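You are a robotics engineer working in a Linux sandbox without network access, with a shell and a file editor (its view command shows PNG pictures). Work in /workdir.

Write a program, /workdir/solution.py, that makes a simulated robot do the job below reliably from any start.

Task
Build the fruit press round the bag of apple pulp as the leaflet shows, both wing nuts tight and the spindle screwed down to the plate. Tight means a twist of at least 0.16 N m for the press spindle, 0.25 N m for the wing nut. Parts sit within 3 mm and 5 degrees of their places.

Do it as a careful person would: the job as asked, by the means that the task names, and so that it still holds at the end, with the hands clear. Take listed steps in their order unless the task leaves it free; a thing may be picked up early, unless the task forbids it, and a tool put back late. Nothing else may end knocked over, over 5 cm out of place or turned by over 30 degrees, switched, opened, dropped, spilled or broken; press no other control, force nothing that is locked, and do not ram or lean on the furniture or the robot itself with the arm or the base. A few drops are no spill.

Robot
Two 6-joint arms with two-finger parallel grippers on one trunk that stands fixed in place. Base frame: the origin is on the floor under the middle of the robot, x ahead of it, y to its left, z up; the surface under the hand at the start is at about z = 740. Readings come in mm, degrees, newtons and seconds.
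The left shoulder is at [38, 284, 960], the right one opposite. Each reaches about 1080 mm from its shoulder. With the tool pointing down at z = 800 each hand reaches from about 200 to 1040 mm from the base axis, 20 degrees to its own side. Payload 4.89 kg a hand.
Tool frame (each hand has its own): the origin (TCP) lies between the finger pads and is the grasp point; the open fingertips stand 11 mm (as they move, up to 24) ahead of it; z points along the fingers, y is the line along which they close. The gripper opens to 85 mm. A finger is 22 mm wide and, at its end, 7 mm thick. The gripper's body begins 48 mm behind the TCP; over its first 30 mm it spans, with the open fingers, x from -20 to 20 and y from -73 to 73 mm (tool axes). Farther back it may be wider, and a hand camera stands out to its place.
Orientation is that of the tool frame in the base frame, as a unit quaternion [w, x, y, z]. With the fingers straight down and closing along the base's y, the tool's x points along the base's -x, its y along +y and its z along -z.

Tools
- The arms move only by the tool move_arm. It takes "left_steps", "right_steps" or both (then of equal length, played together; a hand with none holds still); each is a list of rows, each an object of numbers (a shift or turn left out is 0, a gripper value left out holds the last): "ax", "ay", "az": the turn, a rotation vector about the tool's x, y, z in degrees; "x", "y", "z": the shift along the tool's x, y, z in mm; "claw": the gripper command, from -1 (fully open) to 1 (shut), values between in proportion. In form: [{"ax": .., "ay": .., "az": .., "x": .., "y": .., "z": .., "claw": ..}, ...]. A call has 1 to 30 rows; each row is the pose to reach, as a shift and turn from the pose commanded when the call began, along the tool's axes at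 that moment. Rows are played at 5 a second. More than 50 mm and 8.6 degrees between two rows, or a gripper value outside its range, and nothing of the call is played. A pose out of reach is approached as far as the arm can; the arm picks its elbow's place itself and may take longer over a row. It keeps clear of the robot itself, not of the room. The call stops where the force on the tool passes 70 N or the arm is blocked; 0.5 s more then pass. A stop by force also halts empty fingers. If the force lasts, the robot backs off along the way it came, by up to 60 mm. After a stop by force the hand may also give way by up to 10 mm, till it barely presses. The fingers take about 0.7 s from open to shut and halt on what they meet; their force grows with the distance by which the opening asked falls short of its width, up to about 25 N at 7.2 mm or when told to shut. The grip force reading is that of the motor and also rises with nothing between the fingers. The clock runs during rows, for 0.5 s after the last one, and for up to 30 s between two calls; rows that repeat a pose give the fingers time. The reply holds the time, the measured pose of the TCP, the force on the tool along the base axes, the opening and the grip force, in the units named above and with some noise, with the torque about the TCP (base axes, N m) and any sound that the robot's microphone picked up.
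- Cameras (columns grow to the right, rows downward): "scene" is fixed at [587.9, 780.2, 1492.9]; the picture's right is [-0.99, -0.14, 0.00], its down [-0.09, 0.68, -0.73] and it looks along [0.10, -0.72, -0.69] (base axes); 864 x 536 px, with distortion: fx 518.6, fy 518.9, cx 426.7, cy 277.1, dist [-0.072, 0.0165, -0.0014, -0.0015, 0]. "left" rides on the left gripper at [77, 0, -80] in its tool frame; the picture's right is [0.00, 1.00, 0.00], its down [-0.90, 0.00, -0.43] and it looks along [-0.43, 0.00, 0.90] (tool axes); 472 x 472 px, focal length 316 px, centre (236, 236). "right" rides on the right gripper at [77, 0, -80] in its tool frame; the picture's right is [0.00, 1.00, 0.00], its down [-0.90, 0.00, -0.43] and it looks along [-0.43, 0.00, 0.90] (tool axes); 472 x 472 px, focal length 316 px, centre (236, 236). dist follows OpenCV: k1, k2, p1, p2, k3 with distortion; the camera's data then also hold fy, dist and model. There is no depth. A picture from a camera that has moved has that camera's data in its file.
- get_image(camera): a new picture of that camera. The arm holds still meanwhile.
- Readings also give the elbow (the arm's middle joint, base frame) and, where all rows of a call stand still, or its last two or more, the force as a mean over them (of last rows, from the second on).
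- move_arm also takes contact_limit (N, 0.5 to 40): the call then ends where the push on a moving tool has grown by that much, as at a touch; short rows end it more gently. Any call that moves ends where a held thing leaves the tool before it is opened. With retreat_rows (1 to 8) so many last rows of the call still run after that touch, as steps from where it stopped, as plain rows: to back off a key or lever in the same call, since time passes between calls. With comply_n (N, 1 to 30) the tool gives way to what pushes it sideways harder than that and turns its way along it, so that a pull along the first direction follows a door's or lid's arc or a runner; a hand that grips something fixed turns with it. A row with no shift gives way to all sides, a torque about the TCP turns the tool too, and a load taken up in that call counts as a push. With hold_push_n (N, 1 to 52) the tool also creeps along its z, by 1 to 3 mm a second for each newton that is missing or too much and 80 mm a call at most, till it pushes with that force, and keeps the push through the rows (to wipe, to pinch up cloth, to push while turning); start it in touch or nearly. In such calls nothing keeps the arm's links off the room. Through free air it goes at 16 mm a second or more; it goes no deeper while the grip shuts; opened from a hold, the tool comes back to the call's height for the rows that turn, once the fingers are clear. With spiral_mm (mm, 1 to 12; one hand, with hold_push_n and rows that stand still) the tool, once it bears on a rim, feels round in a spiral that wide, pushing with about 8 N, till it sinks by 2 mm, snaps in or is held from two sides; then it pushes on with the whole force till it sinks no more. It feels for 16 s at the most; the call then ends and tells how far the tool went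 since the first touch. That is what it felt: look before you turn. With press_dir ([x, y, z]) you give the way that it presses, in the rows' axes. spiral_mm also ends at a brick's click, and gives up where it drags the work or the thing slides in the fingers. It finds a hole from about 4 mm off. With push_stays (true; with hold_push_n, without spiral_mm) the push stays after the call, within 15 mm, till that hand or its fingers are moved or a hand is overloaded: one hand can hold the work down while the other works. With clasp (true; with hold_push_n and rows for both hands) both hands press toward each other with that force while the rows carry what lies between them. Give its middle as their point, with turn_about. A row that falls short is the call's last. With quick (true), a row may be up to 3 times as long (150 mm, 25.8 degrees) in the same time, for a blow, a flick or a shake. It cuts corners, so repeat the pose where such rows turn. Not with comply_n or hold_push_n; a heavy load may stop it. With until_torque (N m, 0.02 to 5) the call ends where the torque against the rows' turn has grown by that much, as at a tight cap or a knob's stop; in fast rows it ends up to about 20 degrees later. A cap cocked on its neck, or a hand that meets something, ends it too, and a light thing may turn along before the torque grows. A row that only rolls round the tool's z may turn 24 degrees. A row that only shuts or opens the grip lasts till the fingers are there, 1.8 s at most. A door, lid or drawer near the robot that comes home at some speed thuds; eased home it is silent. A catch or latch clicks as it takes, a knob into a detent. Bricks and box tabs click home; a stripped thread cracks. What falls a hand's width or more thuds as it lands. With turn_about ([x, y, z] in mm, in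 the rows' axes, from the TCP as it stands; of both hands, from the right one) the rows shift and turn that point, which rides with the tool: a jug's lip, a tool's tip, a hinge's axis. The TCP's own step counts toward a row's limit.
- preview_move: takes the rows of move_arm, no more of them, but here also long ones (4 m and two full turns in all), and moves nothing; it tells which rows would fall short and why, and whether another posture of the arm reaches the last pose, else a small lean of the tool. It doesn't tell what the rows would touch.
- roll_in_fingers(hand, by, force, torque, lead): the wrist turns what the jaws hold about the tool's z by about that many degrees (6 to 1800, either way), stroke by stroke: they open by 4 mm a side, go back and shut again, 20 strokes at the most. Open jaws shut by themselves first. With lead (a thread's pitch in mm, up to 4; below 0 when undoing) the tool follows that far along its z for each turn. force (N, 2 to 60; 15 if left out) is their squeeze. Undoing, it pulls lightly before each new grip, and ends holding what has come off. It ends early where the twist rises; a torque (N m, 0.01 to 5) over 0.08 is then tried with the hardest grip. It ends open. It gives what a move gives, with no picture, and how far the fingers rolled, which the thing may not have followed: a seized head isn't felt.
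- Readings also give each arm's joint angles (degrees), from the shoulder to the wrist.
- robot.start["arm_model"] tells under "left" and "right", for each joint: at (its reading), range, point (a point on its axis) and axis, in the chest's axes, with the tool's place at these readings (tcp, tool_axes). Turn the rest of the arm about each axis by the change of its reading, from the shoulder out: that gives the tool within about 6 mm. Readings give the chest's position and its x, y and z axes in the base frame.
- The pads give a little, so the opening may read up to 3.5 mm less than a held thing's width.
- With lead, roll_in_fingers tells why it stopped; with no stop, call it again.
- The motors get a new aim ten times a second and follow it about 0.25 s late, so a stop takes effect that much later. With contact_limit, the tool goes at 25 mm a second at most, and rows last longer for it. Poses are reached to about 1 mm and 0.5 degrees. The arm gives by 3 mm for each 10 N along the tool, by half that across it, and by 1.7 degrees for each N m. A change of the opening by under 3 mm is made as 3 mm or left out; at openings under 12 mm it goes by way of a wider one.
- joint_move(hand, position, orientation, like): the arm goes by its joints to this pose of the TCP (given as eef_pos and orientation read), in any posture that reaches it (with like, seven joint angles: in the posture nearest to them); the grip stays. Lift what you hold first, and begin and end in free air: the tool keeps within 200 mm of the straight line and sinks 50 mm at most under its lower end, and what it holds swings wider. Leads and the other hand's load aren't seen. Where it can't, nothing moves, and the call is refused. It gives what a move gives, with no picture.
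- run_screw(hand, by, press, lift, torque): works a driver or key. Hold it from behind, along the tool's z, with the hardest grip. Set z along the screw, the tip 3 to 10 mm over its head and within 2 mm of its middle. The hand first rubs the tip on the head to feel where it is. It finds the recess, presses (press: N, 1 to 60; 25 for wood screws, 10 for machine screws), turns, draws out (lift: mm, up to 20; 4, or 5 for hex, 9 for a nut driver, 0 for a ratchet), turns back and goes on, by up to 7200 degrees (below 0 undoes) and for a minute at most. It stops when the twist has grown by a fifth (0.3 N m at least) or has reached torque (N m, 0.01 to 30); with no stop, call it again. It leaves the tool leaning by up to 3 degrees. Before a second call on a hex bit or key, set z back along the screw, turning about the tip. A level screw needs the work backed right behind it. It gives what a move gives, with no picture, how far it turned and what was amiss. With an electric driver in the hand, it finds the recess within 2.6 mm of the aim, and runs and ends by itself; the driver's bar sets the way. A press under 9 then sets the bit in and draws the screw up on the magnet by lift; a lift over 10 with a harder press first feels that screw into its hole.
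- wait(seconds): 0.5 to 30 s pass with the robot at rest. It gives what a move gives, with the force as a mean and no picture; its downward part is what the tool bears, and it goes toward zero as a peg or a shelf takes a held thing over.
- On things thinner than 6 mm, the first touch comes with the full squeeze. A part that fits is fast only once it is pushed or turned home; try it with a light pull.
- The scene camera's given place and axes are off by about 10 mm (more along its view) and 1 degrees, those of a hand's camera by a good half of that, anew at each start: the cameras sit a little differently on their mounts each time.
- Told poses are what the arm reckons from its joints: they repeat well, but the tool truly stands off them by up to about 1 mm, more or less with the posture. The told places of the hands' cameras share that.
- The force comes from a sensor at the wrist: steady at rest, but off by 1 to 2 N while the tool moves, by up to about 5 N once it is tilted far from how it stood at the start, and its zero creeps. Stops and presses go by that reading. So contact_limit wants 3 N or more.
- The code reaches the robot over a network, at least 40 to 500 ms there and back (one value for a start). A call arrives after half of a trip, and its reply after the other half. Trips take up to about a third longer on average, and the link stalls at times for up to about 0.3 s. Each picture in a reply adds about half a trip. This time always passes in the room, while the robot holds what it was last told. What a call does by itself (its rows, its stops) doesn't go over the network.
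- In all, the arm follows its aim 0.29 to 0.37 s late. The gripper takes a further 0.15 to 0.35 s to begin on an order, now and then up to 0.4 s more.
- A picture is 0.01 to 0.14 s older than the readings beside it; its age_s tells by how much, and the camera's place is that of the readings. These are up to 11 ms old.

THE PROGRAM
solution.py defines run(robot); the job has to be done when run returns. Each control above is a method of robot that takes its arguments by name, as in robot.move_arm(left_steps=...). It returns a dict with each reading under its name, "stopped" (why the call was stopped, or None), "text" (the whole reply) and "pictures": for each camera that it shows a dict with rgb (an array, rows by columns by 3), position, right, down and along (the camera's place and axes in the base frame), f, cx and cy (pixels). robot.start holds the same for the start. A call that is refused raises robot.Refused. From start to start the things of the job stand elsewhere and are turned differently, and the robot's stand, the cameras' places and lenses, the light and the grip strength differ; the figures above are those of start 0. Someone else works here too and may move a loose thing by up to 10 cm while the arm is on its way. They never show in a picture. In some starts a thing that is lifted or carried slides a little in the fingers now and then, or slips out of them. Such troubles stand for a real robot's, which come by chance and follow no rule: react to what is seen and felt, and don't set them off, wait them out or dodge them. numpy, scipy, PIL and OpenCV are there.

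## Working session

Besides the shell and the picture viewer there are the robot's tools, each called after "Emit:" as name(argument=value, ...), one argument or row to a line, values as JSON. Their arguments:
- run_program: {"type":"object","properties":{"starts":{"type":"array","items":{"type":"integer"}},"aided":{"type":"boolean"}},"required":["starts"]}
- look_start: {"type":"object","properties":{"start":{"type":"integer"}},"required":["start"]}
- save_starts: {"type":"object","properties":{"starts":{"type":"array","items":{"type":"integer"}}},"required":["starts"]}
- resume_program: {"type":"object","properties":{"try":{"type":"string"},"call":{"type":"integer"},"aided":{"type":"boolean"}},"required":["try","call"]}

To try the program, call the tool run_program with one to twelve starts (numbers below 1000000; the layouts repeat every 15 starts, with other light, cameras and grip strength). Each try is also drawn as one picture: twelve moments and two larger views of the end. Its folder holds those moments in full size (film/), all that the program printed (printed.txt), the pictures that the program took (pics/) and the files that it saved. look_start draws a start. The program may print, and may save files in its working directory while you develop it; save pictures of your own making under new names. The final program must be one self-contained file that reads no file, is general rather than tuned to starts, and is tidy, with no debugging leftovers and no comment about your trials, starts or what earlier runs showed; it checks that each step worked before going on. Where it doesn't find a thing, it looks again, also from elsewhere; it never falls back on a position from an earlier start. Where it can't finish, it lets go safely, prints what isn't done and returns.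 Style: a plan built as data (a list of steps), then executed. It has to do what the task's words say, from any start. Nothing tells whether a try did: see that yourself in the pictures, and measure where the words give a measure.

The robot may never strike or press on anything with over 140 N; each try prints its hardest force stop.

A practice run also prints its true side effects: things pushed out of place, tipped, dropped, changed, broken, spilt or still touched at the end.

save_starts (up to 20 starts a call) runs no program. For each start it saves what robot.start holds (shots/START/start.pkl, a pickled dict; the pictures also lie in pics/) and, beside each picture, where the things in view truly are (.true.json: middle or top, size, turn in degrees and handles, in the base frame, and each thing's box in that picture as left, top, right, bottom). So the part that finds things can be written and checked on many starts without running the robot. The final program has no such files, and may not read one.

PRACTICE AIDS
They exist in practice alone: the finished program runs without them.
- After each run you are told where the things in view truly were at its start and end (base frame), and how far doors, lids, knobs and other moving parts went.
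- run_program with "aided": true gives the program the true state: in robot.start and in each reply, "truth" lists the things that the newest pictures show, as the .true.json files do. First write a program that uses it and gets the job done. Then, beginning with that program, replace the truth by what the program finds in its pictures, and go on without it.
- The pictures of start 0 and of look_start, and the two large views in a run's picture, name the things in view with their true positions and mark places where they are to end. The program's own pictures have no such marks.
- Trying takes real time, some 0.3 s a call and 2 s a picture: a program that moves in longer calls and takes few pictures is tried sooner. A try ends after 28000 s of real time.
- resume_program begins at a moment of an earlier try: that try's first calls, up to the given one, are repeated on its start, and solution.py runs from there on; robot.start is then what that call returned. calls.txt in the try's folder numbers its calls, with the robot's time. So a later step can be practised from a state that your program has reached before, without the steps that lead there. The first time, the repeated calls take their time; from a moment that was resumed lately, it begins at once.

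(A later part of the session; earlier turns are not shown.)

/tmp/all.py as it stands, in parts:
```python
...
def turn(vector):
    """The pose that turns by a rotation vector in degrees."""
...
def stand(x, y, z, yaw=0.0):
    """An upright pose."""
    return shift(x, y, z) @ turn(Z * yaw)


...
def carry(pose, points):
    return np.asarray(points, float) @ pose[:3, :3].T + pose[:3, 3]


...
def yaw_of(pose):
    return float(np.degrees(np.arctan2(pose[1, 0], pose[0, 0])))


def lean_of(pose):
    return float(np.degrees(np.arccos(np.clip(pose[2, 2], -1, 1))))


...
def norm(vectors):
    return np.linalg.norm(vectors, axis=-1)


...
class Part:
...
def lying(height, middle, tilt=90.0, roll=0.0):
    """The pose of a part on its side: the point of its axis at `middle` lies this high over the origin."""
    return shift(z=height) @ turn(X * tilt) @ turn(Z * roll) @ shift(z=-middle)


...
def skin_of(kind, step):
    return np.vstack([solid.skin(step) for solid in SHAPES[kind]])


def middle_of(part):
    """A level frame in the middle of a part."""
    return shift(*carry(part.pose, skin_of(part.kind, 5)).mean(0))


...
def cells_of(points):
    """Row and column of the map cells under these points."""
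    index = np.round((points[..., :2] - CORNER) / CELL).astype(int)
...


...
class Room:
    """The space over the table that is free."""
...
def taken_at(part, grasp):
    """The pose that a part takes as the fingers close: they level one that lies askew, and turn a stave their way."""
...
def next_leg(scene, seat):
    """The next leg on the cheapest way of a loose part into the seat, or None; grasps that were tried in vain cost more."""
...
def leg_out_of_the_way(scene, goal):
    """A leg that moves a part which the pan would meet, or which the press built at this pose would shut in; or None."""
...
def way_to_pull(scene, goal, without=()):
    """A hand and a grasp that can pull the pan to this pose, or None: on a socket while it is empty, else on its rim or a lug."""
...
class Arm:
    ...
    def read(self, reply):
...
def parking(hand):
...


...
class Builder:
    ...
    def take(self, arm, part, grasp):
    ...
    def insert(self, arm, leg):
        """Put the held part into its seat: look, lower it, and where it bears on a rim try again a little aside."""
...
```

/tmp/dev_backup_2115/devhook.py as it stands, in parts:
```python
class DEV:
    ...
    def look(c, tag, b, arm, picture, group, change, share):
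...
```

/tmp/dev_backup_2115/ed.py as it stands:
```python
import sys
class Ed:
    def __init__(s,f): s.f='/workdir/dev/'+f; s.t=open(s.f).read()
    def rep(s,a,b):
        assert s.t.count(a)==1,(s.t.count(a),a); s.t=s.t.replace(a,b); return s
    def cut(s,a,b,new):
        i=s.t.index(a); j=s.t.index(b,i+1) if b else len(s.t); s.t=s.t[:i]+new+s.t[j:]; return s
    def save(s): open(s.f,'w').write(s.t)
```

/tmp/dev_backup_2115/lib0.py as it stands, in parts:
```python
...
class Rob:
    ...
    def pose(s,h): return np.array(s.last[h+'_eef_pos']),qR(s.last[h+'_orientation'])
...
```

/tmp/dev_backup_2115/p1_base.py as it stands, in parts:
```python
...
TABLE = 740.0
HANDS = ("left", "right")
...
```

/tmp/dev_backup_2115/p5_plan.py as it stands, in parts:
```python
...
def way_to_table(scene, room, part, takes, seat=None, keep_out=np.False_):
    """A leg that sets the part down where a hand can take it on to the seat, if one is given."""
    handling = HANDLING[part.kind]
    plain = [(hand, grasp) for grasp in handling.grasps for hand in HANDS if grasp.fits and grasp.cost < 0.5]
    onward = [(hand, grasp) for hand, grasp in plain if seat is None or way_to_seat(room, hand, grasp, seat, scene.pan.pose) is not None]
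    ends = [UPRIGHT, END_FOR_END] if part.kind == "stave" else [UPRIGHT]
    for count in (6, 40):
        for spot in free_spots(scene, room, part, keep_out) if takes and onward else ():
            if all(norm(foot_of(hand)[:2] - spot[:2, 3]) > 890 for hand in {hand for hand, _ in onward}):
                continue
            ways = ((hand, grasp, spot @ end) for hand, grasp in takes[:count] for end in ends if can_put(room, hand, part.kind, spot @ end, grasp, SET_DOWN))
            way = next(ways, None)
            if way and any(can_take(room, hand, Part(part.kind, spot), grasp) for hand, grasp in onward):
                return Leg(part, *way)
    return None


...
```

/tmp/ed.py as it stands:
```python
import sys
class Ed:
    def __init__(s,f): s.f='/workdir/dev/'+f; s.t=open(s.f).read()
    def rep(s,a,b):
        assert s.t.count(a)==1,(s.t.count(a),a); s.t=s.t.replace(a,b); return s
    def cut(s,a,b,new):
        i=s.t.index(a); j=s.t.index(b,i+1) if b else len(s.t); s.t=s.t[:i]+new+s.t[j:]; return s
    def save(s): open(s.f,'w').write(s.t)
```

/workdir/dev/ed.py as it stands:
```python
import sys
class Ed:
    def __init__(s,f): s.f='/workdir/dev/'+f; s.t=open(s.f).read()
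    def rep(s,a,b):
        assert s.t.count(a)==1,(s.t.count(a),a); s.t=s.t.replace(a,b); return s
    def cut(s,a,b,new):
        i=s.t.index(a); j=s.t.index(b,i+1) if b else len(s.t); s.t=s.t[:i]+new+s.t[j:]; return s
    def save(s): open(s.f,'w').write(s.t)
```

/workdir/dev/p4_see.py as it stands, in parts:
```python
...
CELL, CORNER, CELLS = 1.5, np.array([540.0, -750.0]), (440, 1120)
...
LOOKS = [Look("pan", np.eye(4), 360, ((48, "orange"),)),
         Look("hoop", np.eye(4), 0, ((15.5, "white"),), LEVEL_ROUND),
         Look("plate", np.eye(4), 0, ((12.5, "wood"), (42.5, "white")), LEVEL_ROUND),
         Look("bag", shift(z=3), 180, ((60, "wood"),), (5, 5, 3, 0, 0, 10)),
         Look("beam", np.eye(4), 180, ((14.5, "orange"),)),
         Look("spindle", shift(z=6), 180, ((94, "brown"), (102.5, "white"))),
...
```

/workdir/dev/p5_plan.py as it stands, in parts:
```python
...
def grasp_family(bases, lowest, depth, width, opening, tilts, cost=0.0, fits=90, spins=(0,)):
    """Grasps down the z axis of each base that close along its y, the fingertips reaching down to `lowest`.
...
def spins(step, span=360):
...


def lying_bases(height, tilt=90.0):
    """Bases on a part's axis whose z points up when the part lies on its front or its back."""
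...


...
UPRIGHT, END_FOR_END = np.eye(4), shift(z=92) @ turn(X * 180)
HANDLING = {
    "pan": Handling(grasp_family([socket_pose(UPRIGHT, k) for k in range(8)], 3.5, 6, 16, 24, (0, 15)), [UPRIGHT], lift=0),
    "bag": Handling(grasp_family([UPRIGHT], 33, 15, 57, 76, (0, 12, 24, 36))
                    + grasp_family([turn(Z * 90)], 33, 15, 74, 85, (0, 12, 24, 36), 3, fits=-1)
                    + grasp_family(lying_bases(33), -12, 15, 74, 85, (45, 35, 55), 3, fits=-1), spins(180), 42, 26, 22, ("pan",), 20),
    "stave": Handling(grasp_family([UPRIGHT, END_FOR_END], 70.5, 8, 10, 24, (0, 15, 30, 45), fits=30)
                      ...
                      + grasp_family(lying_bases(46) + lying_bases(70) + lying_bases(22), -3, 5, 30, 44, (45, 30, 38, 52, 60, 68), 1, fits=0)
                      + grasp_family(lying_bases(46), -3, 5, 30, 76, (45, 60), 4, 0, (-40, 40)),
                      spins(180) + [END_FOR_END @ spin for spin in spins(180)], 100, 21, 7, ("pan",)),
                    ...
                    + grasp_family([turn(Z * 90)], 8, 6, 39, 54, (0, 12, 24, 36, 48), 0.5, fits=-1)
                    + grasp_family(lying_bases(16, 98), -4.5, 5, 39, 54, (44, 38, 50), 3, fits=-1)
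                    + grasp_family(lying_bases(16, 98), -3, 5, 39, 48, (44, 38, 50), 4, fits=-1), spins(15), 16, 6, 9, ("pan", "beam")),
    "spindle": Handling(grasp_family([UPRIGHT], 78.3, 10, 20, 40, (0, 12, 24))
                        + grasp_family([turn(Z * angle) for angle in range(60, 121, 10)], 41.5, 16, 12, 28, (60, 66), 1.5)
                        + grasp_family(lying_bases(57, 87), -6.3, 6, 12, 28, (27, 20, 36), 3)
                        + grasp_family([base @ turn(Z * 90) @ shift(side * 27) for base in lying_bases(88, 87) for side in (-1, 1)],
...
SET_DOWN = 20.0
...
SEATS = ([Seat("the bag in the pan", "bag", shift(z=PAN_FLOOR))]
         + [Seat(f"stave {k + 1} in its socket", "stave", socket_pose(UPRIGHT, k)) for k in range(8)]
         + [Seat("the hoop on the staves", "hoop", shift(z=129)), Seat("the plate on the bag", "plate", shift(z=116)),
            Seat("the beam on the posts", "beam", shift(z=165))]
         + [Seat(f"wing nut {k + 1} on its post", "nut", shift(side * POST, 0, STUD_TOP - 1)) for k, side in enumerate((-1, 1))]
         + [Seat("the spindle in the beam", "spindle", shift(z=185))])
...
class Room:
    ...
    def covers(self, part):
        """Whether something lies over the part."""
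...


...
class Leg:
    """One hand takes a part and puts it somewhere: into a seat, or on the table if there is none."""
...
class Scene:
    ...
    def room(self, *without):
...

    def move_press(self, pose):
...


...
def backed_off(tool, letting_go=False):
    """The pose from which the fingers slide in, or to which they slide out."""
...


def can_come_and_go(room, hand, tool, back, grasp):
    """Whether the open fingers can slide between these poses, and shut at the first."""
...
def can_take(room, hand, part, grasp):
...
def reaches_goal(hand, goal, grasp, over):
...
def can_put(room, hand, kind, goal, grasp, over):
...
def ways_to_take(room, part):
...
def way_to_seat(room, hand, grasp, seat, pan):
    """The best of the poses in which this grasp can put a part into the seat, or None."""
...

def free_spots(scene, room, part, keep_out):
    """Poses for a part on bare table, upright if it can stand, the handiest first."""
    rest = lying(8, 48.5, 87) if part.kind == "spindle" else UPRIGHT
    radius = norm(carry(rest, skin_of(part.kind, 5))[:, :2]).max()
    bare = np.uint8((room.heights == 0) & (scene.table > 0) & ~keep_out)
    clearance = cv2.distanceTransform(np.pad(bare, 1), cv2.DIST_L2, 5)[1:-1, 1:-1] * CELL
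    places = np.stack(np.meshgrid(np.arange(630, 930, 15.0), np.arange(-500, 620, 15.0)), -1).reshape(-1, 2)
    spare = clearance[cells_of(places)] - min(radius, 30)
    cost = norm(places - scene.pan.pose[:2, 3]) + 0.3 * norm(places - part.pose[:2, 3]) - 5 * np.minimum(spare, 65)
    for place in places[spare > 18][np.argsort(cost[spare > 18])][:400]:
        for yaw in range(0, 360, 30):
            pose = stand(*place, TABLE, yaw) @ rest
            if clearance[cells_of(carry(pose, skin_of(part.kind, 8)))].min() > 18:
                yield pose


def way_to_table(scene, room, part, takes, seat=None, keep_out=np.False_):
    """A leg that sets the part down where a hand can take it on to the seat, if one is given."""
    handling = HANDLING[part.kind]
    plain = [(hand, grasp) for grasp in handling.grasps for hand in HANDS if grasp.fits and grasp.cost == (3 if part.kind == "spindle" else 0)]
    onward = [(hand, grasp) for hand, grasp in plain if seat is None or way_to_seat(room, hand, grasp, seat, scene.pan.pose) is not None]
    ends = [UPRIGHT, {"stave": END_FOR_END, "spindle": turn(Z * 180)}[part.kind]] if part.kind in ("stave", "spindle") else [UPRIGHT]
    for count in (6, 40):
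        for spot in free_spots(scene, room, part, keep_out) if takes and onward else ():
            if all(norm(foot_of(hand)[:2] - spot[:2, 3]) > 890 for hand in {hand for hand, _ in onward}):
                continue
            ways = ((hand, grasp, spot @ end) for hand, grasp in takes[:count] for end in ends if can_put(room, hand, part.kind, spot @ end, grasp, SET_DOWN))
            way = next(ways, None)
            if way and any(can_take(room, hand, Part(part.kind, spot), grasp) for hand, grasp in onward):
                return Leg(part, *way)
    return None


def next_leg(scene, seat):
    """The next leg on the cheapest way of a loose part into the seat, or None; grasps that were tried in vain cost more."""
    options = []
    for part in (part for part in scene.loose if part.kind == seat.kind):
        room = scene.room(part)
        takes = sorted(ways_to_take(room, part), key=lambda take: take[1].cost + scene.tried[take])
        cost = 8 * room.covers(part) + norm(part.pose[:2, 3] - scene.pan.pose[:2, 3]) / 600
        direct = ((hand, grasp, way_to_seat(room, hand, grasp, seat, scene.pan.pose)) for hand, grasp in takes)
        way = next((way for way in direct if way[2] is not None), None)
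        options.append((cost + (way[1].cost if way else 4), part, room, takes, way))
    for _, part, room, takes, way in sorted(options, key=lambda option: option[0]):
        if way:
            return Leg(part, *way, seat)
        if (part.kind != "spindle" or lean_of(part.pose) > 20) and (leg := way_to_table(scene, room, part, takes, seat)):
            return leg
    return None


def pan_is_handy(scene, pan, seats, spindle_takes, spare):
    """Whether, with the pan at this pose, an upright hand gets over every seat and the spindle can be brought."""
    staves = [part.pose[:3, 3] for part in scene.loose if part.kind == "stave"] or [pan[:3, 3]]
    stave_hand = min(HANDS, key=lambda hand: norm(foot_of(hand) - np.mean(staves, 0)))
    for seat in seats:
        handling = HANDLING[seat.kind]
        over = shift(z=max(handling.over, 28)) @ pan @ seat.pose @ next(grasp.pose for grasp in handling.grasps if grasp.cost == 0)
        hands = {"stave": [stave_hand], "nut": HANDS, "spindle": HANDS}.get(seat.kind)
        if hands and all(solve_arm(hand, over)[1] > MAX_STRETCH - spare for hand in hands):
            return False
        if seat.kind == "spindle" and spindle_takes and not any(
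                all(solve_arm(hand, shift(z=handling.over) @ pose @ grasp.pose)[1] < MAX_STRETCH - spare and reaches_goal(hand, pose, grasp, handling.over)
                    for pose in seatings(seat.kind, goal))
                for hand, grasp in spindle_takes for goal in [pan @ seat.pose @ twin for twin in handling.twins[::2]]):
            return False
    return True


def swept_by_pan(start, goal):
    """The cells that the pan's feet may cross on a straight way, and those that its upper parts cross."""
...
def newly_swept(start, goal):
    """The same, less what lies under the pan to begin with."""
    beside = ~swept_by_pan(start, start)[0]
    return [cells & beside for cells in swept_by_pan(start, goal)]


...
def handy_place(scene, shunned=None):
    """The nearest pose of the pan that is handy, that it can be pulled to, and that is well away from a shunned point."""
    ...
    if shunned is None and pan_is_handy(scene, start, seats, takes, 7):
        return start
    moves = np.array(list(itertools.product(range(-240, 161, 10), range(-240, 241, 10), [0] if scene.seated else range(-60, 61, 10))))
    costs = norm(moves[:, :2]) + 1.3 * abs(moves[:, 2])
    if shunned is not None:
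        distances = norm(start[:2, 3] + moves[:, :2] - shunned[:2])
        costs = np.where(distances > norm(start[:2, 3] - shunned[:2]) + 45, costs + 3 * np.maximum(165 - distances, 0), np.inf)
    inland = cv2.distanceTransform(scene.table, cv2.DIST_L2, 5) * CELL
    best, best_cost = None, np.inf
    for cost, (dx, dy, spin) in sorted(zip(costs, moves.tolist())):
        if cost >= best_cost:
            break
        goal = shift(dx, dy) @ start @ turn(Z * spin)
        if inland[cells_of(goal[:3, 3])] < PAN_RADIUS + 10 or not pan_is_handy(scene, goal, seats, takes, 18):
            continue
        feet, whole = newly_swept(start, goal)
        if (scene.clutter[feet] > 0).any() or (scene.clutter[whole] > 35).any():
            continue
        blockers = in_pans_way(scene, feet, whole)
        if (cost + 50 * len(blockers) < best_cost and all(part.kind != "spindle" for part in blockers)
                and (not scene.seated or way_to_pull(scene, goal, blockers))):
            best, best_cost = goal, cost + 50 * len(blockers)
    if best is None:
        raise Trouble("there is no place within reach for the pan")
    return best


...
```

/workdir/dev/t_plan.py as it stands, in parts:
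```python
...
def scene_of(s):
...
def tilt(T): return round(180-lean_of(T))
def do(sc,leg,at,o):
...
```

```bash
cd /workdir/dev; export OMP_NUM_THREADS=1; cat > /tmp/e8.py <<'E'
from ed import Ed
Ed('p5_plan.py').rep('''grasp.cost == (3 if part.kind == "spindle" else 0)]''','''grasp.cost < (3.5 if part.kind == "spindle" else 0.5)]''').save()
E
python /tmp/e8.py; python t_plan.py 10 | cut -c1-300; python - <<'E'
import sys; sys.path.insert(0,'/workdir/dev')
sys.argv=sys.argv[:1]; exec(open('/workdir/dev/t_plan.py').read())
sc=scene_of(10); goal=handy_place(sc); sc.move_press(goal); sc.loose=[p for p in sc.loose if p.kind=='bag']; room=sc.room(sc.loose[0])
for g in HANDLING['bag'].grasps[:14]:
  for h in HANDS:
    for tw in HANDLING['bag'].twins:
        G=goal@SEATS[0].pose@tw; tool=G@g.pose
        if reaches_goal(h,G,g,42): print(h,tilt(g.pose),can_come_and_go(room,h,tool,backed_off(tool,True),g),can_put(room,h,'bag',G,g,42),can_take(room,h,sc.loose[0],g),end=' | ')
E
```

```text
10 14s staL>(810,10) PULLl0 [-90.  30.] 0 [7s] ^bagL24>(915,295) bagL12 s s s s s s staL15 staL38/52>(915,325) s hooL plaL beaL12 nutL nutR24>(780,25) nutL spiR60 V0 V20
left 36 False False False | left 24 False False False | left 24 False False False | left 12 True True False | left 12 True True False | left 0 False False False | left 0 False False False | left 12 False False False | left 12 False False False | left 24 False False True | left 24 False False True | left 36 False False True | left 36 False False True | left 24 False False True | left 24 False False True | left 12 True True False | left 12 True True False | left 0 False False False | left 0 False False False | left 12 False False False | left 12 False False False | left 24 False False False | left 24 False False False | left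 36 False False False | 
```

```bash
cd /workdir/dev; export OMP_NUM_THREADS=1; cat > t_drop.py <<'E'
import sys; sys.path.insert(0,'/workdir/dev')
args=sys.argv[1:]; sys.argv=sys.argv[:1]; import lib; real_scene=lib.scene_of; exec(open('/workdir/dev/t_plan.py').read())
def state(run,name):
    for f in sorted(glob.glob(f'/workdir/runs/{run}/state/*')):
        sc,d=real_scene(f)
        if d['name'].startswith(name): return sc,d
rng=np.random.default_rng(1)
CASES={'nut':('put wing nut 2','nut',lying(7.5,10,98)),'spindle':('put the spindle','spindle',lying(8,48.5,87,6)),'edge':('put stave 8','stave',lying(15,46,roll=90)),'flat':('put stave 8','stave',lying(5,46)),'bag':('put the bag','bag',lying(28.5,33))}
for case in args:
  name,kind,rest=CASES[case]; res=[]
  for run in ('024_start0','024_start2','024_start5','024_start9','024_start18','024_start22'):
    for k in range(4):
        sc,d=state(run,name); seat=next(s for s in SEATS if s not in sc.seated); part=next(p for p in sc.loose if p.kind==kind); room=sc.room(part); src=part.pose[:2,3].copy()
        for _ in range(500):
            u=rng.uniform(0,0.85); xy=src*(1-u)+sc.pan.pose[:2,3]*u+rng.normal(0,30,2); part.pose=stand(*xy,TABLE,rng.uniform(0,360))@rest
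            pts=carry(part.pose,skin_of(kind,5))
            if room.heights[cells_of(pts)].max()==0 and sc.table[cells_of(pts)].all(): break
        o=[]; t=time.time(); at={h:parking(h) for h in HANDS}; yaw=yaw_of(part.pose); unc=0
        try:
            for _ in range(5):
                if seat in sc.seated: break
                leg=next_leg(sc,seat)
                if leg: do(sc,leg,at,o); continue
                if unc or norm(middle_of(part)[:2,3]-sc.pan.pose[:2,3])>210: o.append('NONE'); break
                unc=1; goal=handy_place(sc,middle_of(part)[:3,3])
                while (leg:=leg_out_of_the_way(sc,goal)): do(sc,leg,at,o)
                h,g=way_to_pull(sc,goal); o.append(f'PULL{h[0]}w{g.width} {(goal-sc.pan.pose)[:2,3]}'); sc.move_press(goal); part=next(p for p in sc.loose if p.kind==kind)
        except Trouble as e: o.append('FAIL '+str(e))
        print(case,run[9:],xy.round(),f'y{yaw:.0f} d{norm(xy-d["pan"][:2,3]):.0f} {time.time()-t:.0f}s',*o,flush=True)
E
(timeout 560 python t_drop.py nut edge > /tmp/f1.txt 2>&1 & timeout 560 python t_drop.py spindle flat > /tmp/f2.txt 2>&1; wait); cat /tmp/f1.txt /tmp/f2.txt | cut -c1-130
```

```text
nut 0 [870.   1.] y-18 d151 1s PULLrw9 [-10. 140.] nutR50/48>(855,25) nutL
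nut 0 [897. -24.] y147 d177 1s PULLrw9 [-10. 120.] NONE
nut 0 [875. -22.] y163 d156 0s FAIL there is no free way for the arm
nut 0 [909. -29.] y94 d189 1s PULLrw9 [-10. 120.] NONE
nut 2 [701. 105.] y100 d102 1s PULLlw9 [10. 80.] NONE
nut 2 [673. -37.] y-136 d231 0s nutL50/48>(690,-5) nutL
nut 2 [659.   1.] y-129 d206 0s nutR50/48>(690,-5) nutL
nut 2 [709.  -8.] y53 d189 0s nutR50/48>(690,-5) nutL
nut 5 [ 816. -321.] y-59 d383 0s nutR50/48>(705,-95) nutL
nut 5 [ 809. -269.] y-61 d330 0s nutR50/48>(705,-95) nutL
nut 5 [ 827. -294.] y135 d357 1s NONE
nut 5 [ 800. -260.] y38 d321 0s NONE
nut 9 [843.   3.] y-125 d249 0s NONE
nut 9 [880. -34.] y-68 d293 0s nutL44/54>(885,100) nutL
nut 9 [871. -90.] y-1 d346 0s NONE
nut 9 [ 862. -122.] y93 d375 1s NONE
nut 18 [797. -27.] y135 d144 1s PULLlw26 [-10.  50.] NONE
nut 18 [727. -76.] y161 d199 1s PULLlw26 [-10.  50.] NONE
nut 18 [ 732. -204.] y102 d324 1s NONE
nut 18 [ 746. -196.] y-10 d314 0s nutR50/48>(705,-35) nutL
nut 22 [866.  21.] y-145 d110 0s PULLlw9 [-60.  20.] NONE
nut 22 [937. -39.] y-178 d200 1s PULLlw9 [-50.  20.] NONE
nut 22 [899. -88.] y106 d222 0s NONE
nut 22 [855. -23.] y-135 d146 0s PULLrw9 [40. 60.] NONE
edge 0 [760. 169.] y-173 d189 1s PULLrw9 [  0. -50.] NONE
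edge 0 [764. 142.] y-42 d164 0s ^staR60/30
edge 0 [789. 218.] y35 d244 0s NONE
edge 0 [818. 211.] y91 d247 0s NONE
edge 2 [863. 422.] y-30 d269 0s NONE
edge 2 [865. 377.] y-98 d227 0s staL60/30
edge 2 [806. 399.] y72 d235 0s staL45>(840,325) staL
edge 2 [803. 298.] y-72 d133 1s PULLlw9 [-30. -40.] NONE
edge 5 [676. 461.] y15 d415 0s staL60/30
edge 5 [656. 406.] y-135 d368 0s staL60/30
edge 5 [651. 445.] y70 d407 0s staL60/30
edge 5 [678. 435.] y18 d390 0s staL60/30
edge 9 [636. 266.] y-171 d174 0s staL60/30
edge 9 [648. 295.] y-94 d168 0s staL60/30
edge 9 [688. 259.] y42 d122 0s staL60/30
edge 9 [679. 274.] y-145 d133 0s staL45>(690,145) staL
edge 18 [975. 126.] y94 d196 0s staL60/30
edge 18 [945. 131.] y102 d167 1s PULLlw9 [-50.   0.] NONE
edge 18 [867. 181.] y-116 d110 0s staL60/30
edge 18 [899. 175.] y140 d134 1s PULLlw9 [-50.   0.] NONE
edge 22 [ 810. -109.] y6 d224 0s NONE
edge 22 [886.   5.] y120 d134 1s PULLlw9 [-50.  20.] NONE
edge 22 [843. -49.] y-163 d167 0s staR45>(690,10) staL
edge 22 [860. -51.] y-1 d173 0s staL45>(690,10) staL
spindle 0 [ 881. -214.] y143 d255 2s ^spiR>(864,171) spiL20/67
spindle 0 [ 873. -104.] y-143 d176 2s spiR20>(633,-145) spiR27/60
spindle 0 [824. -75.] y-23 d119 2s PULLrw9 [ 0. 60.] spiR27/60
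spindle 0 [ 897. -229.] y2 d276 0s spiR27/60
spindle 2 [1003.  -63.] y79 d319 1s spiR36>(680,36) spiR27/60
spindle 2 [902. -11.] y-151 d215 1s ^spiL>(915,343) spiL20/67
spindle 2 [921.  37.] y172 d190 1s spiR36>(680,36) spiR27/60
spindle 2 [948.  -7.] y-8 d240 0s spiR36/51
spindle 5 [ 928. -143.] y157 d249 1s spiR27>(705,-46) spiR27/60
spindle 5 [795. -96.] y-103 d157 1s ^spiL>(705,-46) spiR27/60
spindle 5 [ 950. -121.] y156 d247 1s spiR27>(705,-46) spiR27/60
spindle 5 [886. -61.] y-125 d159 2s PULLlw9 [-40.  30.] spiR>(830,6) ^spiR27/60
spindle 9 [797. 142.] y-74 d110 1s spiL>(915,351) spiL27/60
spindle 9 [807. -67.] y107 d317 1s spiL20>(900,133) spiR36/51
spindle 9 [887. -13.] y-46 d274 0s spiL27/60
spindle 9 [887.  19.] y28 d244 1s spiR20>(900,133) spiR36/51
spindle 18 [913. -46.] y-136 d209 1s ^spiL20>(860,223) spiL27/60
spindle 18 [837. -18.] y96 d146 1s ^spiR>(705,13) spiL27/60
spindle 18 [ 921. -152.] y140 d303 1s spiR20>(705,13) spiL27/60
spindle 18 [861.   4.] y-19 d139 0s spiR36/51
spindle 22 [870. -59.] y157 d183 1s spiR27>(720,-1) spiL27/60
spindle 22 [835. -94.] y-98 d209 0s spiL27/60
spindle 22 [811. -54.] y-87 d168 0s spiL27/60
spindle 22 [841. -56.] y55 d173 1s ^spiR>(705,13) spiL27/60
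flat 0 [739. 126.] y-83 d144 1s staL45>(810,130) staL
flat 0 [821. 478.] y-64 d504 0s staL38/52>(810,130) staL
flat 0 [769. 137.] y-115 d161 0s staL45>(810,130) staL
flat 0 [823. 529.] y-16 d555 0s staL45>(810,130) staL
flat 2 [808. 491.] y-173 d326 0s staL45>(840,325) staL
flat 2 [823. 309.] y167 d149 0s staL45>(840,325) staL
flat 2 [863. 362.] y-176 d212 0s staL45>(870,310) staL
flat 2 [820. 406.] y-5 d242 0s staL52/38>(840,325) staL
flat 5 [642. 436.] y160 d401 0s staL45>(675,160) staL
flat 5 [671. 444.] y116 d400 0s staL45>(675,160) staL
flat 5 [715. 178.] y12 d137 1s staL45>(675,160) staL
flat 5 [674. 470.] y-75 d424 0s staL45>(675,160) staL
flat 9 [656. 297.] y-154 d160 0s staL45>(690,145) staL
flat 9 [654. 296.] y148 d163 1s staL45>(690,145) staL
flat 9 [664. 252.] y-156 d146 0s staL45>(690,145) staL
flat 9 [676. 303.] y-48 d144 0s staL45>(690,145) staL
flat 18 [921. 109.] y58 d142 2s PULLlw9 [-50.   0.] staL45>(900,130) staL
flat 18 [957. 177.] y-90 d189 1s PULLlw9 [-50.   0.] staL45>(900,130) staL
flat 18 [979. 123.] y136 d200 1s PULLlw9 [-50.   0.] ^staR52/38>(900,130) staL
flat 18 [904.  82.] y25 d129 1s PULLlw9 [-50.   0.] staR45>(900,130) staL
flat 22 [800. -62.] y-161 d176 0s staR45>(690,-5) staL
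flat 22 [872. -34.] y-131 d161 0s staR45>(690,10) staL
flat 22 [853. -19.] y125 d141 0s staL52/38>(690,10) staL
flat 22 [754.  16.] y52 d113 2s FAIL there is no place within reach for the pan
```

```bash
cd /workdir/dev; export OMP_NUM_THREADS=1; cat > /tmp/e9.py <<'E'
from ed import Ed
e=Ed('p5_plan.py')
e.rep('''                      + grasp_family(lying_bases(46), -3, 5, 30, 76, (45, 60), 4, 0, (-40, 40)),''',
'''                      + grasp_family(lying_bases(46) + lying_bases(78) + lying_bases(14), -3, 5, 30, 38, (0, 15), 3, fits=-1)
                      + grasp_family(lying_bases(46), -3, 5, 30, 76, (45, 60), 4, 0, (-40, 40))
                      + grasp_family([turn(Z * 90) @ base for base in lying_bases(46)], -5, 8, 10, 24, (45, 30, 15, 0), 3, fits=-1),''')
e.rep("-4.5, 5, 39, 54, (44, 38, 50), 3, fits=-1)","-4.5, 5, 39, 54, (44, 38, 50, 20, 0), 3, fits=-1)")
e.rep("-3, 5, 39, 48, (44, 38, 50), 4, fits=-1)","-3, 5, 39, 48, (44, 38, 50, 20, 0), 4.5, fits=-1)")
e.rep("74, 85, (45, 35, 55), 3, fits=-1)","74, 85, (45, 35, 55, 20, 0), 3, fits=-1)")
e.rep("12, 28, (27, 20, 36), 3)","12, 28, (27, 20, 36, 0), 3)")
e.rep('''def free_spots(scene, room, part, keep_out):
    """Poses for a part on bare table, upright if it can stand, the handiest first."""
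    rest = lying(8, 48.5, 87) if part.kind == "spindle" else UPRIGHT
''','''def free_spots(scene, room, part, rest, keep_out=np.False_):
    """Poses for a part that rests in this way on bare table, the handiest first."""
''')
e.rep('''grasp.cost < (3.5 if part.kind == "spindle" else 0.5)]''','''grasp.cost < 0.5]''')
e.rep('''    ends = [UPRIGHT, {"stave": END_FOR_END, "spindle": turn(Z * 180)}[part.kind]] if part.kind in ("stave", "spindle") else [UPRIGHT]
''','''    ends = [UPRIGHT, END_FOR_END] if part.kind == "stave" else [UPRIGHT]
''')
e.rep('''"""A leg that sets the part down where a hand can take it on to the seat, if one is given."""''','''"""A leg that stands the part up where a hand can take it on to the seat, if one is given; or None."""''')
e.rep('''    for count in (6, 40):
        for spot in free_spots(scene, room, part, keep_out) if takes and onward else ():''','''    takes = [(hand, grasp) for hand, grasp in takes if any((end @ grasp.pose)[2, 2] < -0.35 for end in ends)]
    for count in (6, 40):
        for spot in free_spots(scene, room, part, UPRIGHT, keep_out) if takes and onward and part.kind != "spindle" else ():''')
e.cut('''def next_leg(scene, seat):''','''def pan_is_handy''','''def straight_way(scene, room, part, takes, seat):
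    """A leg that brings the part into the seat, or None."""
    ways = ((hand, grasp, way_to_seat(room, hand, grasp, seat, scene.pan.pose)) for hand, grasp in takes)
    return next((Leg(part, *way, seat) for way in ways if way[2] is not None), None)


def way_to_lay(scene, room, part, takes, seat):
    """A leg that lays the part on its side in another place or direction, from where it can go on; or None."""
    for rest in (look.rest for look in LOOKS if look.kind == part.kind and lean_of(look.rest) > 45 and takes):
        for spot in itertools.islice(free_spots(scene, room, part, rest), 240):
            ways = ((hand, grasp, spot @ side) for hand, grasp in takes[:30] for side in spins(180) if can_put(room, hand, part.kind, spot @ side, grasp, SET_DOWN))
            way, laid = next(ways, None), Part(part.kind, spot)
            onward = [take for take in ways_to_take(room, laid) if take[1].cost < 3.5] if way else []
            if onward and (straight_way(scene, room, laid, onward, seat) or way_to_table(scene, room, laid, onward, seat)):
                return Leg(part, *way)
    return None


def next_leg(scene, seat):
    """The next leg on the cheapest way of a loose part into the seat, or None; grasps that were tried in vain cost more."""
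    options = []
    for part in (part for part in scene.loose if part.kind == seat.kind):
        room = scene.room(part)
        takes = sorted(ways_to_take(room, part), key=lambda take: take[1].cost + scene.tried[take])
        leg = straight_way(scene, room, part, takes, seat)
        cost = 8 * room.covers(part) + norm(part.pose[:2, 3] - scene.pan.pose[:2, 3]) / 600 + (leg.grasp.cost if leg else 4)
        options.append((cost, leg, (scene, room, part, takes, seat)))
    legs = (leg or way_to_table(*case) or way_to_lay(*case) for _, leg, case in sorted(options, key=lambda option: option[0]))
    return next(filter(None, legs), None)


''')
e.save()
E
python /tmp/e9.py; (timeout 560 python t_drop.py nut edge > /tmp/f1.txt 2>&1 & timeout 560 python t_drop.py spindle bag > /tmp/f2.txt 2>&1; wait); cat /tmp/f1.txt /tmp/f2.txt | cut -c1-130 | awk '{ $2=$2 } /NONE|FAIL|Error|line/ || NR%3==0'
```

```text
nut 0 [875. -22.] y163 d156 0s FAIL there is no free way for the arm
nut 2 [673. -37.] y-136 d231 1s nutL50/48>(690,-5) nutL
nut 5 [ 816. -321.] y-59 d383 0s nutR50/48>(705,-95) nutL
nut 5 [ 800. -260.] y38 d321 0s NONE
nut 9 [843. 3.] y-125 d249 0s NONE
nut 9 [871. -90.] y-1 d346 0s NONE
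nut 18 [727. -76.] y161 d199 1s nutL20>(705,-25) nutR50/48>(705,-35) nutL
nut 22 [866. 21.] y-145 d110 0s PULLlw9 [-60. 20.] NONE
nut 22 [855. -23.] y-135 d146 1s PULLrw9 [40. 60.] ^nutL>(765,34) nutR50/48>(765,25) nutL
edge 0 [789. 218.] y35 d244 0s NONE
edge 2 [865. 377.] y-98 d227 0s staL60/30
edge 5 [676. 461.] y15 d415 0s staL60/30
edge 5 [678. 435.] y18 d390 0s staL60/30
edge 9 [688. 259.] y42 d122 0s staL60/30
edge 18 [945. 131.] y102 d167 0s staL15>(915,281) staL60/30
edge 22 [ 810. -109.] y6 d224 0s NONE
edge 22 [860. -51.] y-1 d173 1s staL45>(690,10) staL
spindle 0 [824. -75.] y-23 d119 1s PULLrw9 [ 0. 60.] spiR27/60
spindle 2 [1003. -63.] y79 d319 2s NONE
spindle 2 [902. -11.] y-151 d215 0s spiR20>(963,24) spiR27/60
spindle 2 [921. 37.] y172 d190 2s FAIL there is no place within reach for the pan
spindle 5 [ 928. -143.] y157 d249 1s spiR27>(705,-46) spiR27/60
spindle 5 [886. -61.] y-125 d159 0s ^spiR>(900,-16) spiR27/60
spindle 9 [887. -13.] y-46 d274 0s spiL27/60
spindle 18 [837. -18.] y96 d146 1s ^spiR>(705,13) spiL27/60
spindle 22 [870. -59.] y157 d183 1s spiR27>(720,-1) spiL27/60
spindle 22 [841. -56.] y55 d173 1s ^spiR>(705,13) spiL27/60
bag 0 [ 719. -148.] y165 d130 5s staL>(840,160) FAIL a bag cannot be got out of the pan's way
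bag 2 [798. 22.] y86 d144 3s PULLlw16 [ 0. 50.] bagL>(870,88) bagR55/35>(870,55) bagL12
bag 2 [782. -0.] y-69 d165 2s PULLlw16 [ 0. 50.] NONE
bag 5 [858. -53.] y-155 d135 2s ^bagR>(885,-32) bagR55/35>(870,-80) ^bagL12
bag 5 [841. -70.] y148 d142 4s FAIL a bag cannot be got out of the pan's way
bag 5 [ 751. -102.] y-175 d166 2s PULLlw16 [ 0. 50.] NONE
bag 5 [846. -68.] y94 d143 4s FAIL a bag cannot be got out of the pan's way
bag 9 [798. 124.] y-76 d126 3s FAIL a bag cannot be got out of the pan's way
bag 9 [820. 114.] y165 d136 1s bagL20>(931,158) bagL55/35>(900,130) bagL12
bag 9 [735. 144.] y179 d128 4s FAIL a bag cannot be got out of the pan's way
bag 18 [772. -21.] y-142 d135 3s FAIL a bag cannot be got out of the pan's way
bag 18 [771. -52.] y18 d166 0s bagR54/36>(690,-35) bagL12
bag 22 [775. -9.] y99 d127 26s FAIL there is no place within reach for the pan
bag 22 [854. -41.] y-40 d163 11s staL>(675,-80) FAIL a bag cannot be got out of the pan's way
bag 22 [860. -28.] y-65 d151 10s staL>(675,-80) FAIL a bag cannot be got out of the pan's way
```

```bash
cd /workdir/dev; export OMP_NUM_THREADS=1; cat > /tmp/v9.py <<'E'
import sys; sys.argv=sys.argv[:1]; exec(open('/workdir/dev/t_drop.py').read())
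for case,run,xy,yaw in (('nut','5',(800,-260),38),('nut','9',(843,3),-125),('nut','9',(871,-90),-1),('edge','0',(789,218),35),('edge','22',(810,-109),6),('spindle','2',(1003,-63),79),('spindle','2',(921,37),172)):
    name,kind,rest=CASES[case]; sc,d=state('024_start'+run,name); seat=next(s for s in SEATS if s not in sc.seated); part=next(p for p in sc.loose if p.kind==kind); room=sc.room(part)
    part.pose=stand(*xy,TABLE,yaw)@rest; free=Room(np.zeros(CELLS,np.float32))
    dist=cv2.distanceTransform(np.uint8(room.heights==0),cv2.DIST_L2,5)*CELL; pts=carry(part.pose,skin_of(kind,5))
    T=ways_to_take(room,part)
    print(case,run,'clear',dist[cells_of(pts)].min().round(),'takes',[(h[0],tilt(taken_at(part,g)@g.pose),g.width) for h,g in T][:8],len(T),'in free',len(ways_to_take(free,part)))
E
python /tmp/v9.py
```

```text
nut 5 clear 9.0 takes [] 0 in free 34
nut 9 clear 3.0 takes [] 0 in free 26
nut 9 clear 22.0 takes [] 0 in free 28
edge 0 clear 0.0 takes [('l', 30, 10), ('l', 30, 10), ('l', 30, 10), ('l', 30, 10), ('l', 15, 10), ('l', 15, 10), ('l', 15, 10), ('l', 15, 10)] 10 in free 17
edge 22 clear 0.0 takes [('r', 45, 10), ('r', 30, 10), ('r', 30, 10), ('l', 15, 10), ('r', 15, 10), ('r', 15, 10), ('r', 15, 10), ('r', 0, 10)] 9 in free 29
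spindle 2 clear 2.0 takes [('r', 36, 12), ('r', 36, 12)] 2 in free 2
spindle 2 clear 20.0 takes [('r', 36, 12), ('r', 36, 12)] 2 in free 13
```

```bash
cd /workdir/dev; export OMP_NUM_THREADS=1; cat > /tmp/e10.py <<'E'
from ed import Ed
e=Ed('p5_plan.py')
e.rep("(44, 38, 50, 20, 0), 4.5, fits=-1), spins(15)","""(44, 38, 50, 20, 0), 4.5, fits=-1)
                    + grasp_family([base @ turn(Z * 90) for base in lying_bases(9)], -5, 5, 16, 30, (0, 20, 40), 6, fits=-1),
                    spins(15)""")
e.rep("def free_spots(scene, room, part, rest, keep_out=np.False_):","def free_spots(scene, room, part, rest, step, keep_out=np.False_):")
e.rep("np.arange(630, 930, 15.0), np.arange(-500, 620, 15.0)","np.arange(630, 930, step), np.arange(-500, 620, step)")
e.rep("free_spots(scene, room, part, UPRIGHT, keep_out)","free_spots(scene, room, part, UPRIGHT, 15.0, keep_out)")
e.rep("free_spots(scene, room, part, rest), 240)","free_spots(scene, room, part, rest, 45.0), 360)")
e.rep('''    """The same, less what lies under the pan to begin with."""
    beside = ~swept_by_pan(start, start)[0]
    return [cells & beside for cells in swept_by_pan(start, goal)]
''','''    """The same, less those that the pan covers to begin with."""
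    (feet, whole), (under, around) = swept_by_pan(start, goal), swept_by_pan(start, start)
    return feet & ~under, whole & ~(under | around)
''')
e.rep('''    best, best_cost = None, np.inf
    for cost, (dx, dy, spin)''','''    movable = functools.lru_cache(None)(lambda part: part.kind != "spindle" and bool(ways_to_take(scene.room(part), part)))
    best, best_cost = None, np.inf
    for cost, (dx, dy, spin)''')
e.rep('''        if (cost + 50 * len(blockers) < best_cost and all(part.kind != "spindle" for part in blockers)
                and (not scene.seated or way_to_pull(scene, goal, blockers))):''','''        if cost + 50 * len(blockers) < best_cost and all(map(movable, blockers)) and (not scene.seated or way_to_pull(scene, goal, blockers)):''')
e.save()
E
python /tmp/e10.py; (timeout 560 python t_drop.py nut edge > /tmp/f1.txt 2>&1 & timeout 560 python t_drop.py spindle bag > /tmp/f2.txt 2>&1; wait); cat /tmp/f1.txt /tmp/f2.txt | cut -c1-130 | grep -E 'NONE|FAIL|Error|line'
```

```text
nut 0 [875. -22.] y163 d156 0s FAIL there is no free way for the arm
nut 5 [ 800. -260.] y38 d321 0s NONE
nut 9 [843.   3.] y-125 d249 0s NONE
nut 9 [871. -90.] y-1 d346 0s NONE
nut 22 [866.  21.] y-145 d110 0s PULLlw9 [-60.  20.] NONE
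edge 0 [789. 218.] y35 d244 0s NONE
edge 22 [ 810. -109.] y6 d224 0s NONE
bag 0 [ 719. -148.] y165 d130 3s staL>(840,160) PULLlw16 [ 0. 50.] NONE
bag 2 [782.  -0.] y-69 d165 2s PULLlw16 [ 0. 50.] NONE
bag 5 [ 751. -102.] y-175 d166 2s PULLlw16 [ 0. 50.] NONE
bag 9 [798. 124.] y-76 d126 2s PULLlw16 [ 0. 50.] NONE
bag 9 [735. 144.] y179 d128 3s PULLlw16 [10. 50.] NONE
bag 22 [775.  -9.] y99 d127 24s FAIL there is no place within reach for the pan
```

```bash
cd /workdir/dev; export OMP_NUM_THREADS=1; (python t_plan.py 0 1 2 3 4 5 6 7 > /tmp/f3.txt 2>&1 & python t_plan.py 8 9 10 11 12 13 14 > /tmp/f4.txt 2>&1; wait); cat /tmp/f3.txt /tmp/f4.txt | grep -c 'spi'; grep -h FAIL /tmp/f3.txt /tmp/f4.txt; cat /tmp/f3.txt /tmp/f4.txt | cut -d'[' -f1,2 | cut -c1-90; cat > /tmp/v10.py <<'E'
import sys; sys.argv=sys.argv[:1]; exec(open('/workdir/dev/t_drop.py').read())
for run,name in (('024_start16','put wing nut 2'),('024_start19','put wing nut 2')):
    sc,d=state(run,name); seat=next(s for s in SEATS if s not in sc.seated); print(run,sc.pan.pose[:2,3],yaw_of(sc.pan.pose),[(p.kind,p.pose[:3,3]) for p in sc.loose])
    leg=next_leg(sc,seat); print(leg and (leg.hand,leg.goal[:3,3],tilt(leg.grasp.pose)))
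    if '19' in run:
        sc.loose=[p for p in sc.loose if p.kind!='nut']; t=time.time(); goal=handy_place(sc,sc.pan.pose[:3,3]); w=way_to_pull(sc,goal); print(goal[:2,3],w[0],w[1].width,time.time()-t)
E
python /tmp/v10.py
```

```text
15
0 14s PULLl15 [-70. -20.] 0 
1 9s PULLl0 [-90. -10.] 0 
2 9s PULLl0 [-100.   20.] 0 
3 10s PULLl0 [-20.   0.] 0 
4 13s nutR>(690,-110) PULLl0 [-90.  50.] 0 
5 11s staL45>(690,-95) PULLl0 [-50.  20.] 0 
6 9s [2s] bagR12 s s s s s s staR15 staL30 hooL plaL24 beaR nutR nutR24>(840,-140) nutR sp
7 25s staL>(675,-5) staR>(810,-80) PULLl0 [-100.   50.] -10 
8 16s staR>(720,-215) PULLl0 [-100.   10.] -10 
9 12s staL45>(675,130) PULLl0 [-80.  20.] 0 
10 12s staL>(810,10) PULLl0 [-90.  30.] 0 
11 10s [2s] ^bagR12 s s s s s s s s ^hooL24 plaR24 beaL nutR nutR12>(690,-20) nutL spiR60 
12 13s PULLl0 [-110.    0.] 40 
13 21s staL>(690,-140) ^staR>(900,-155) PULLl0 [-60.  70.] 0 
14 13s PULLl0 [-80.  40.] 0 
024_start16 [779.96  64.38] -58.11406664269932 [('spindle', array([ 983.52, -350.56,  746.  ])), ('nut', array([ 730.59, -390.82,  740.  ]))]
None
024_start19 [803.23 109.87] 92.04801650722708 [('spindle', array([ 869.44, -373.53,  746.  ]))]
None
[713.23 -30.13] right 9 0.6028594970703125
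```

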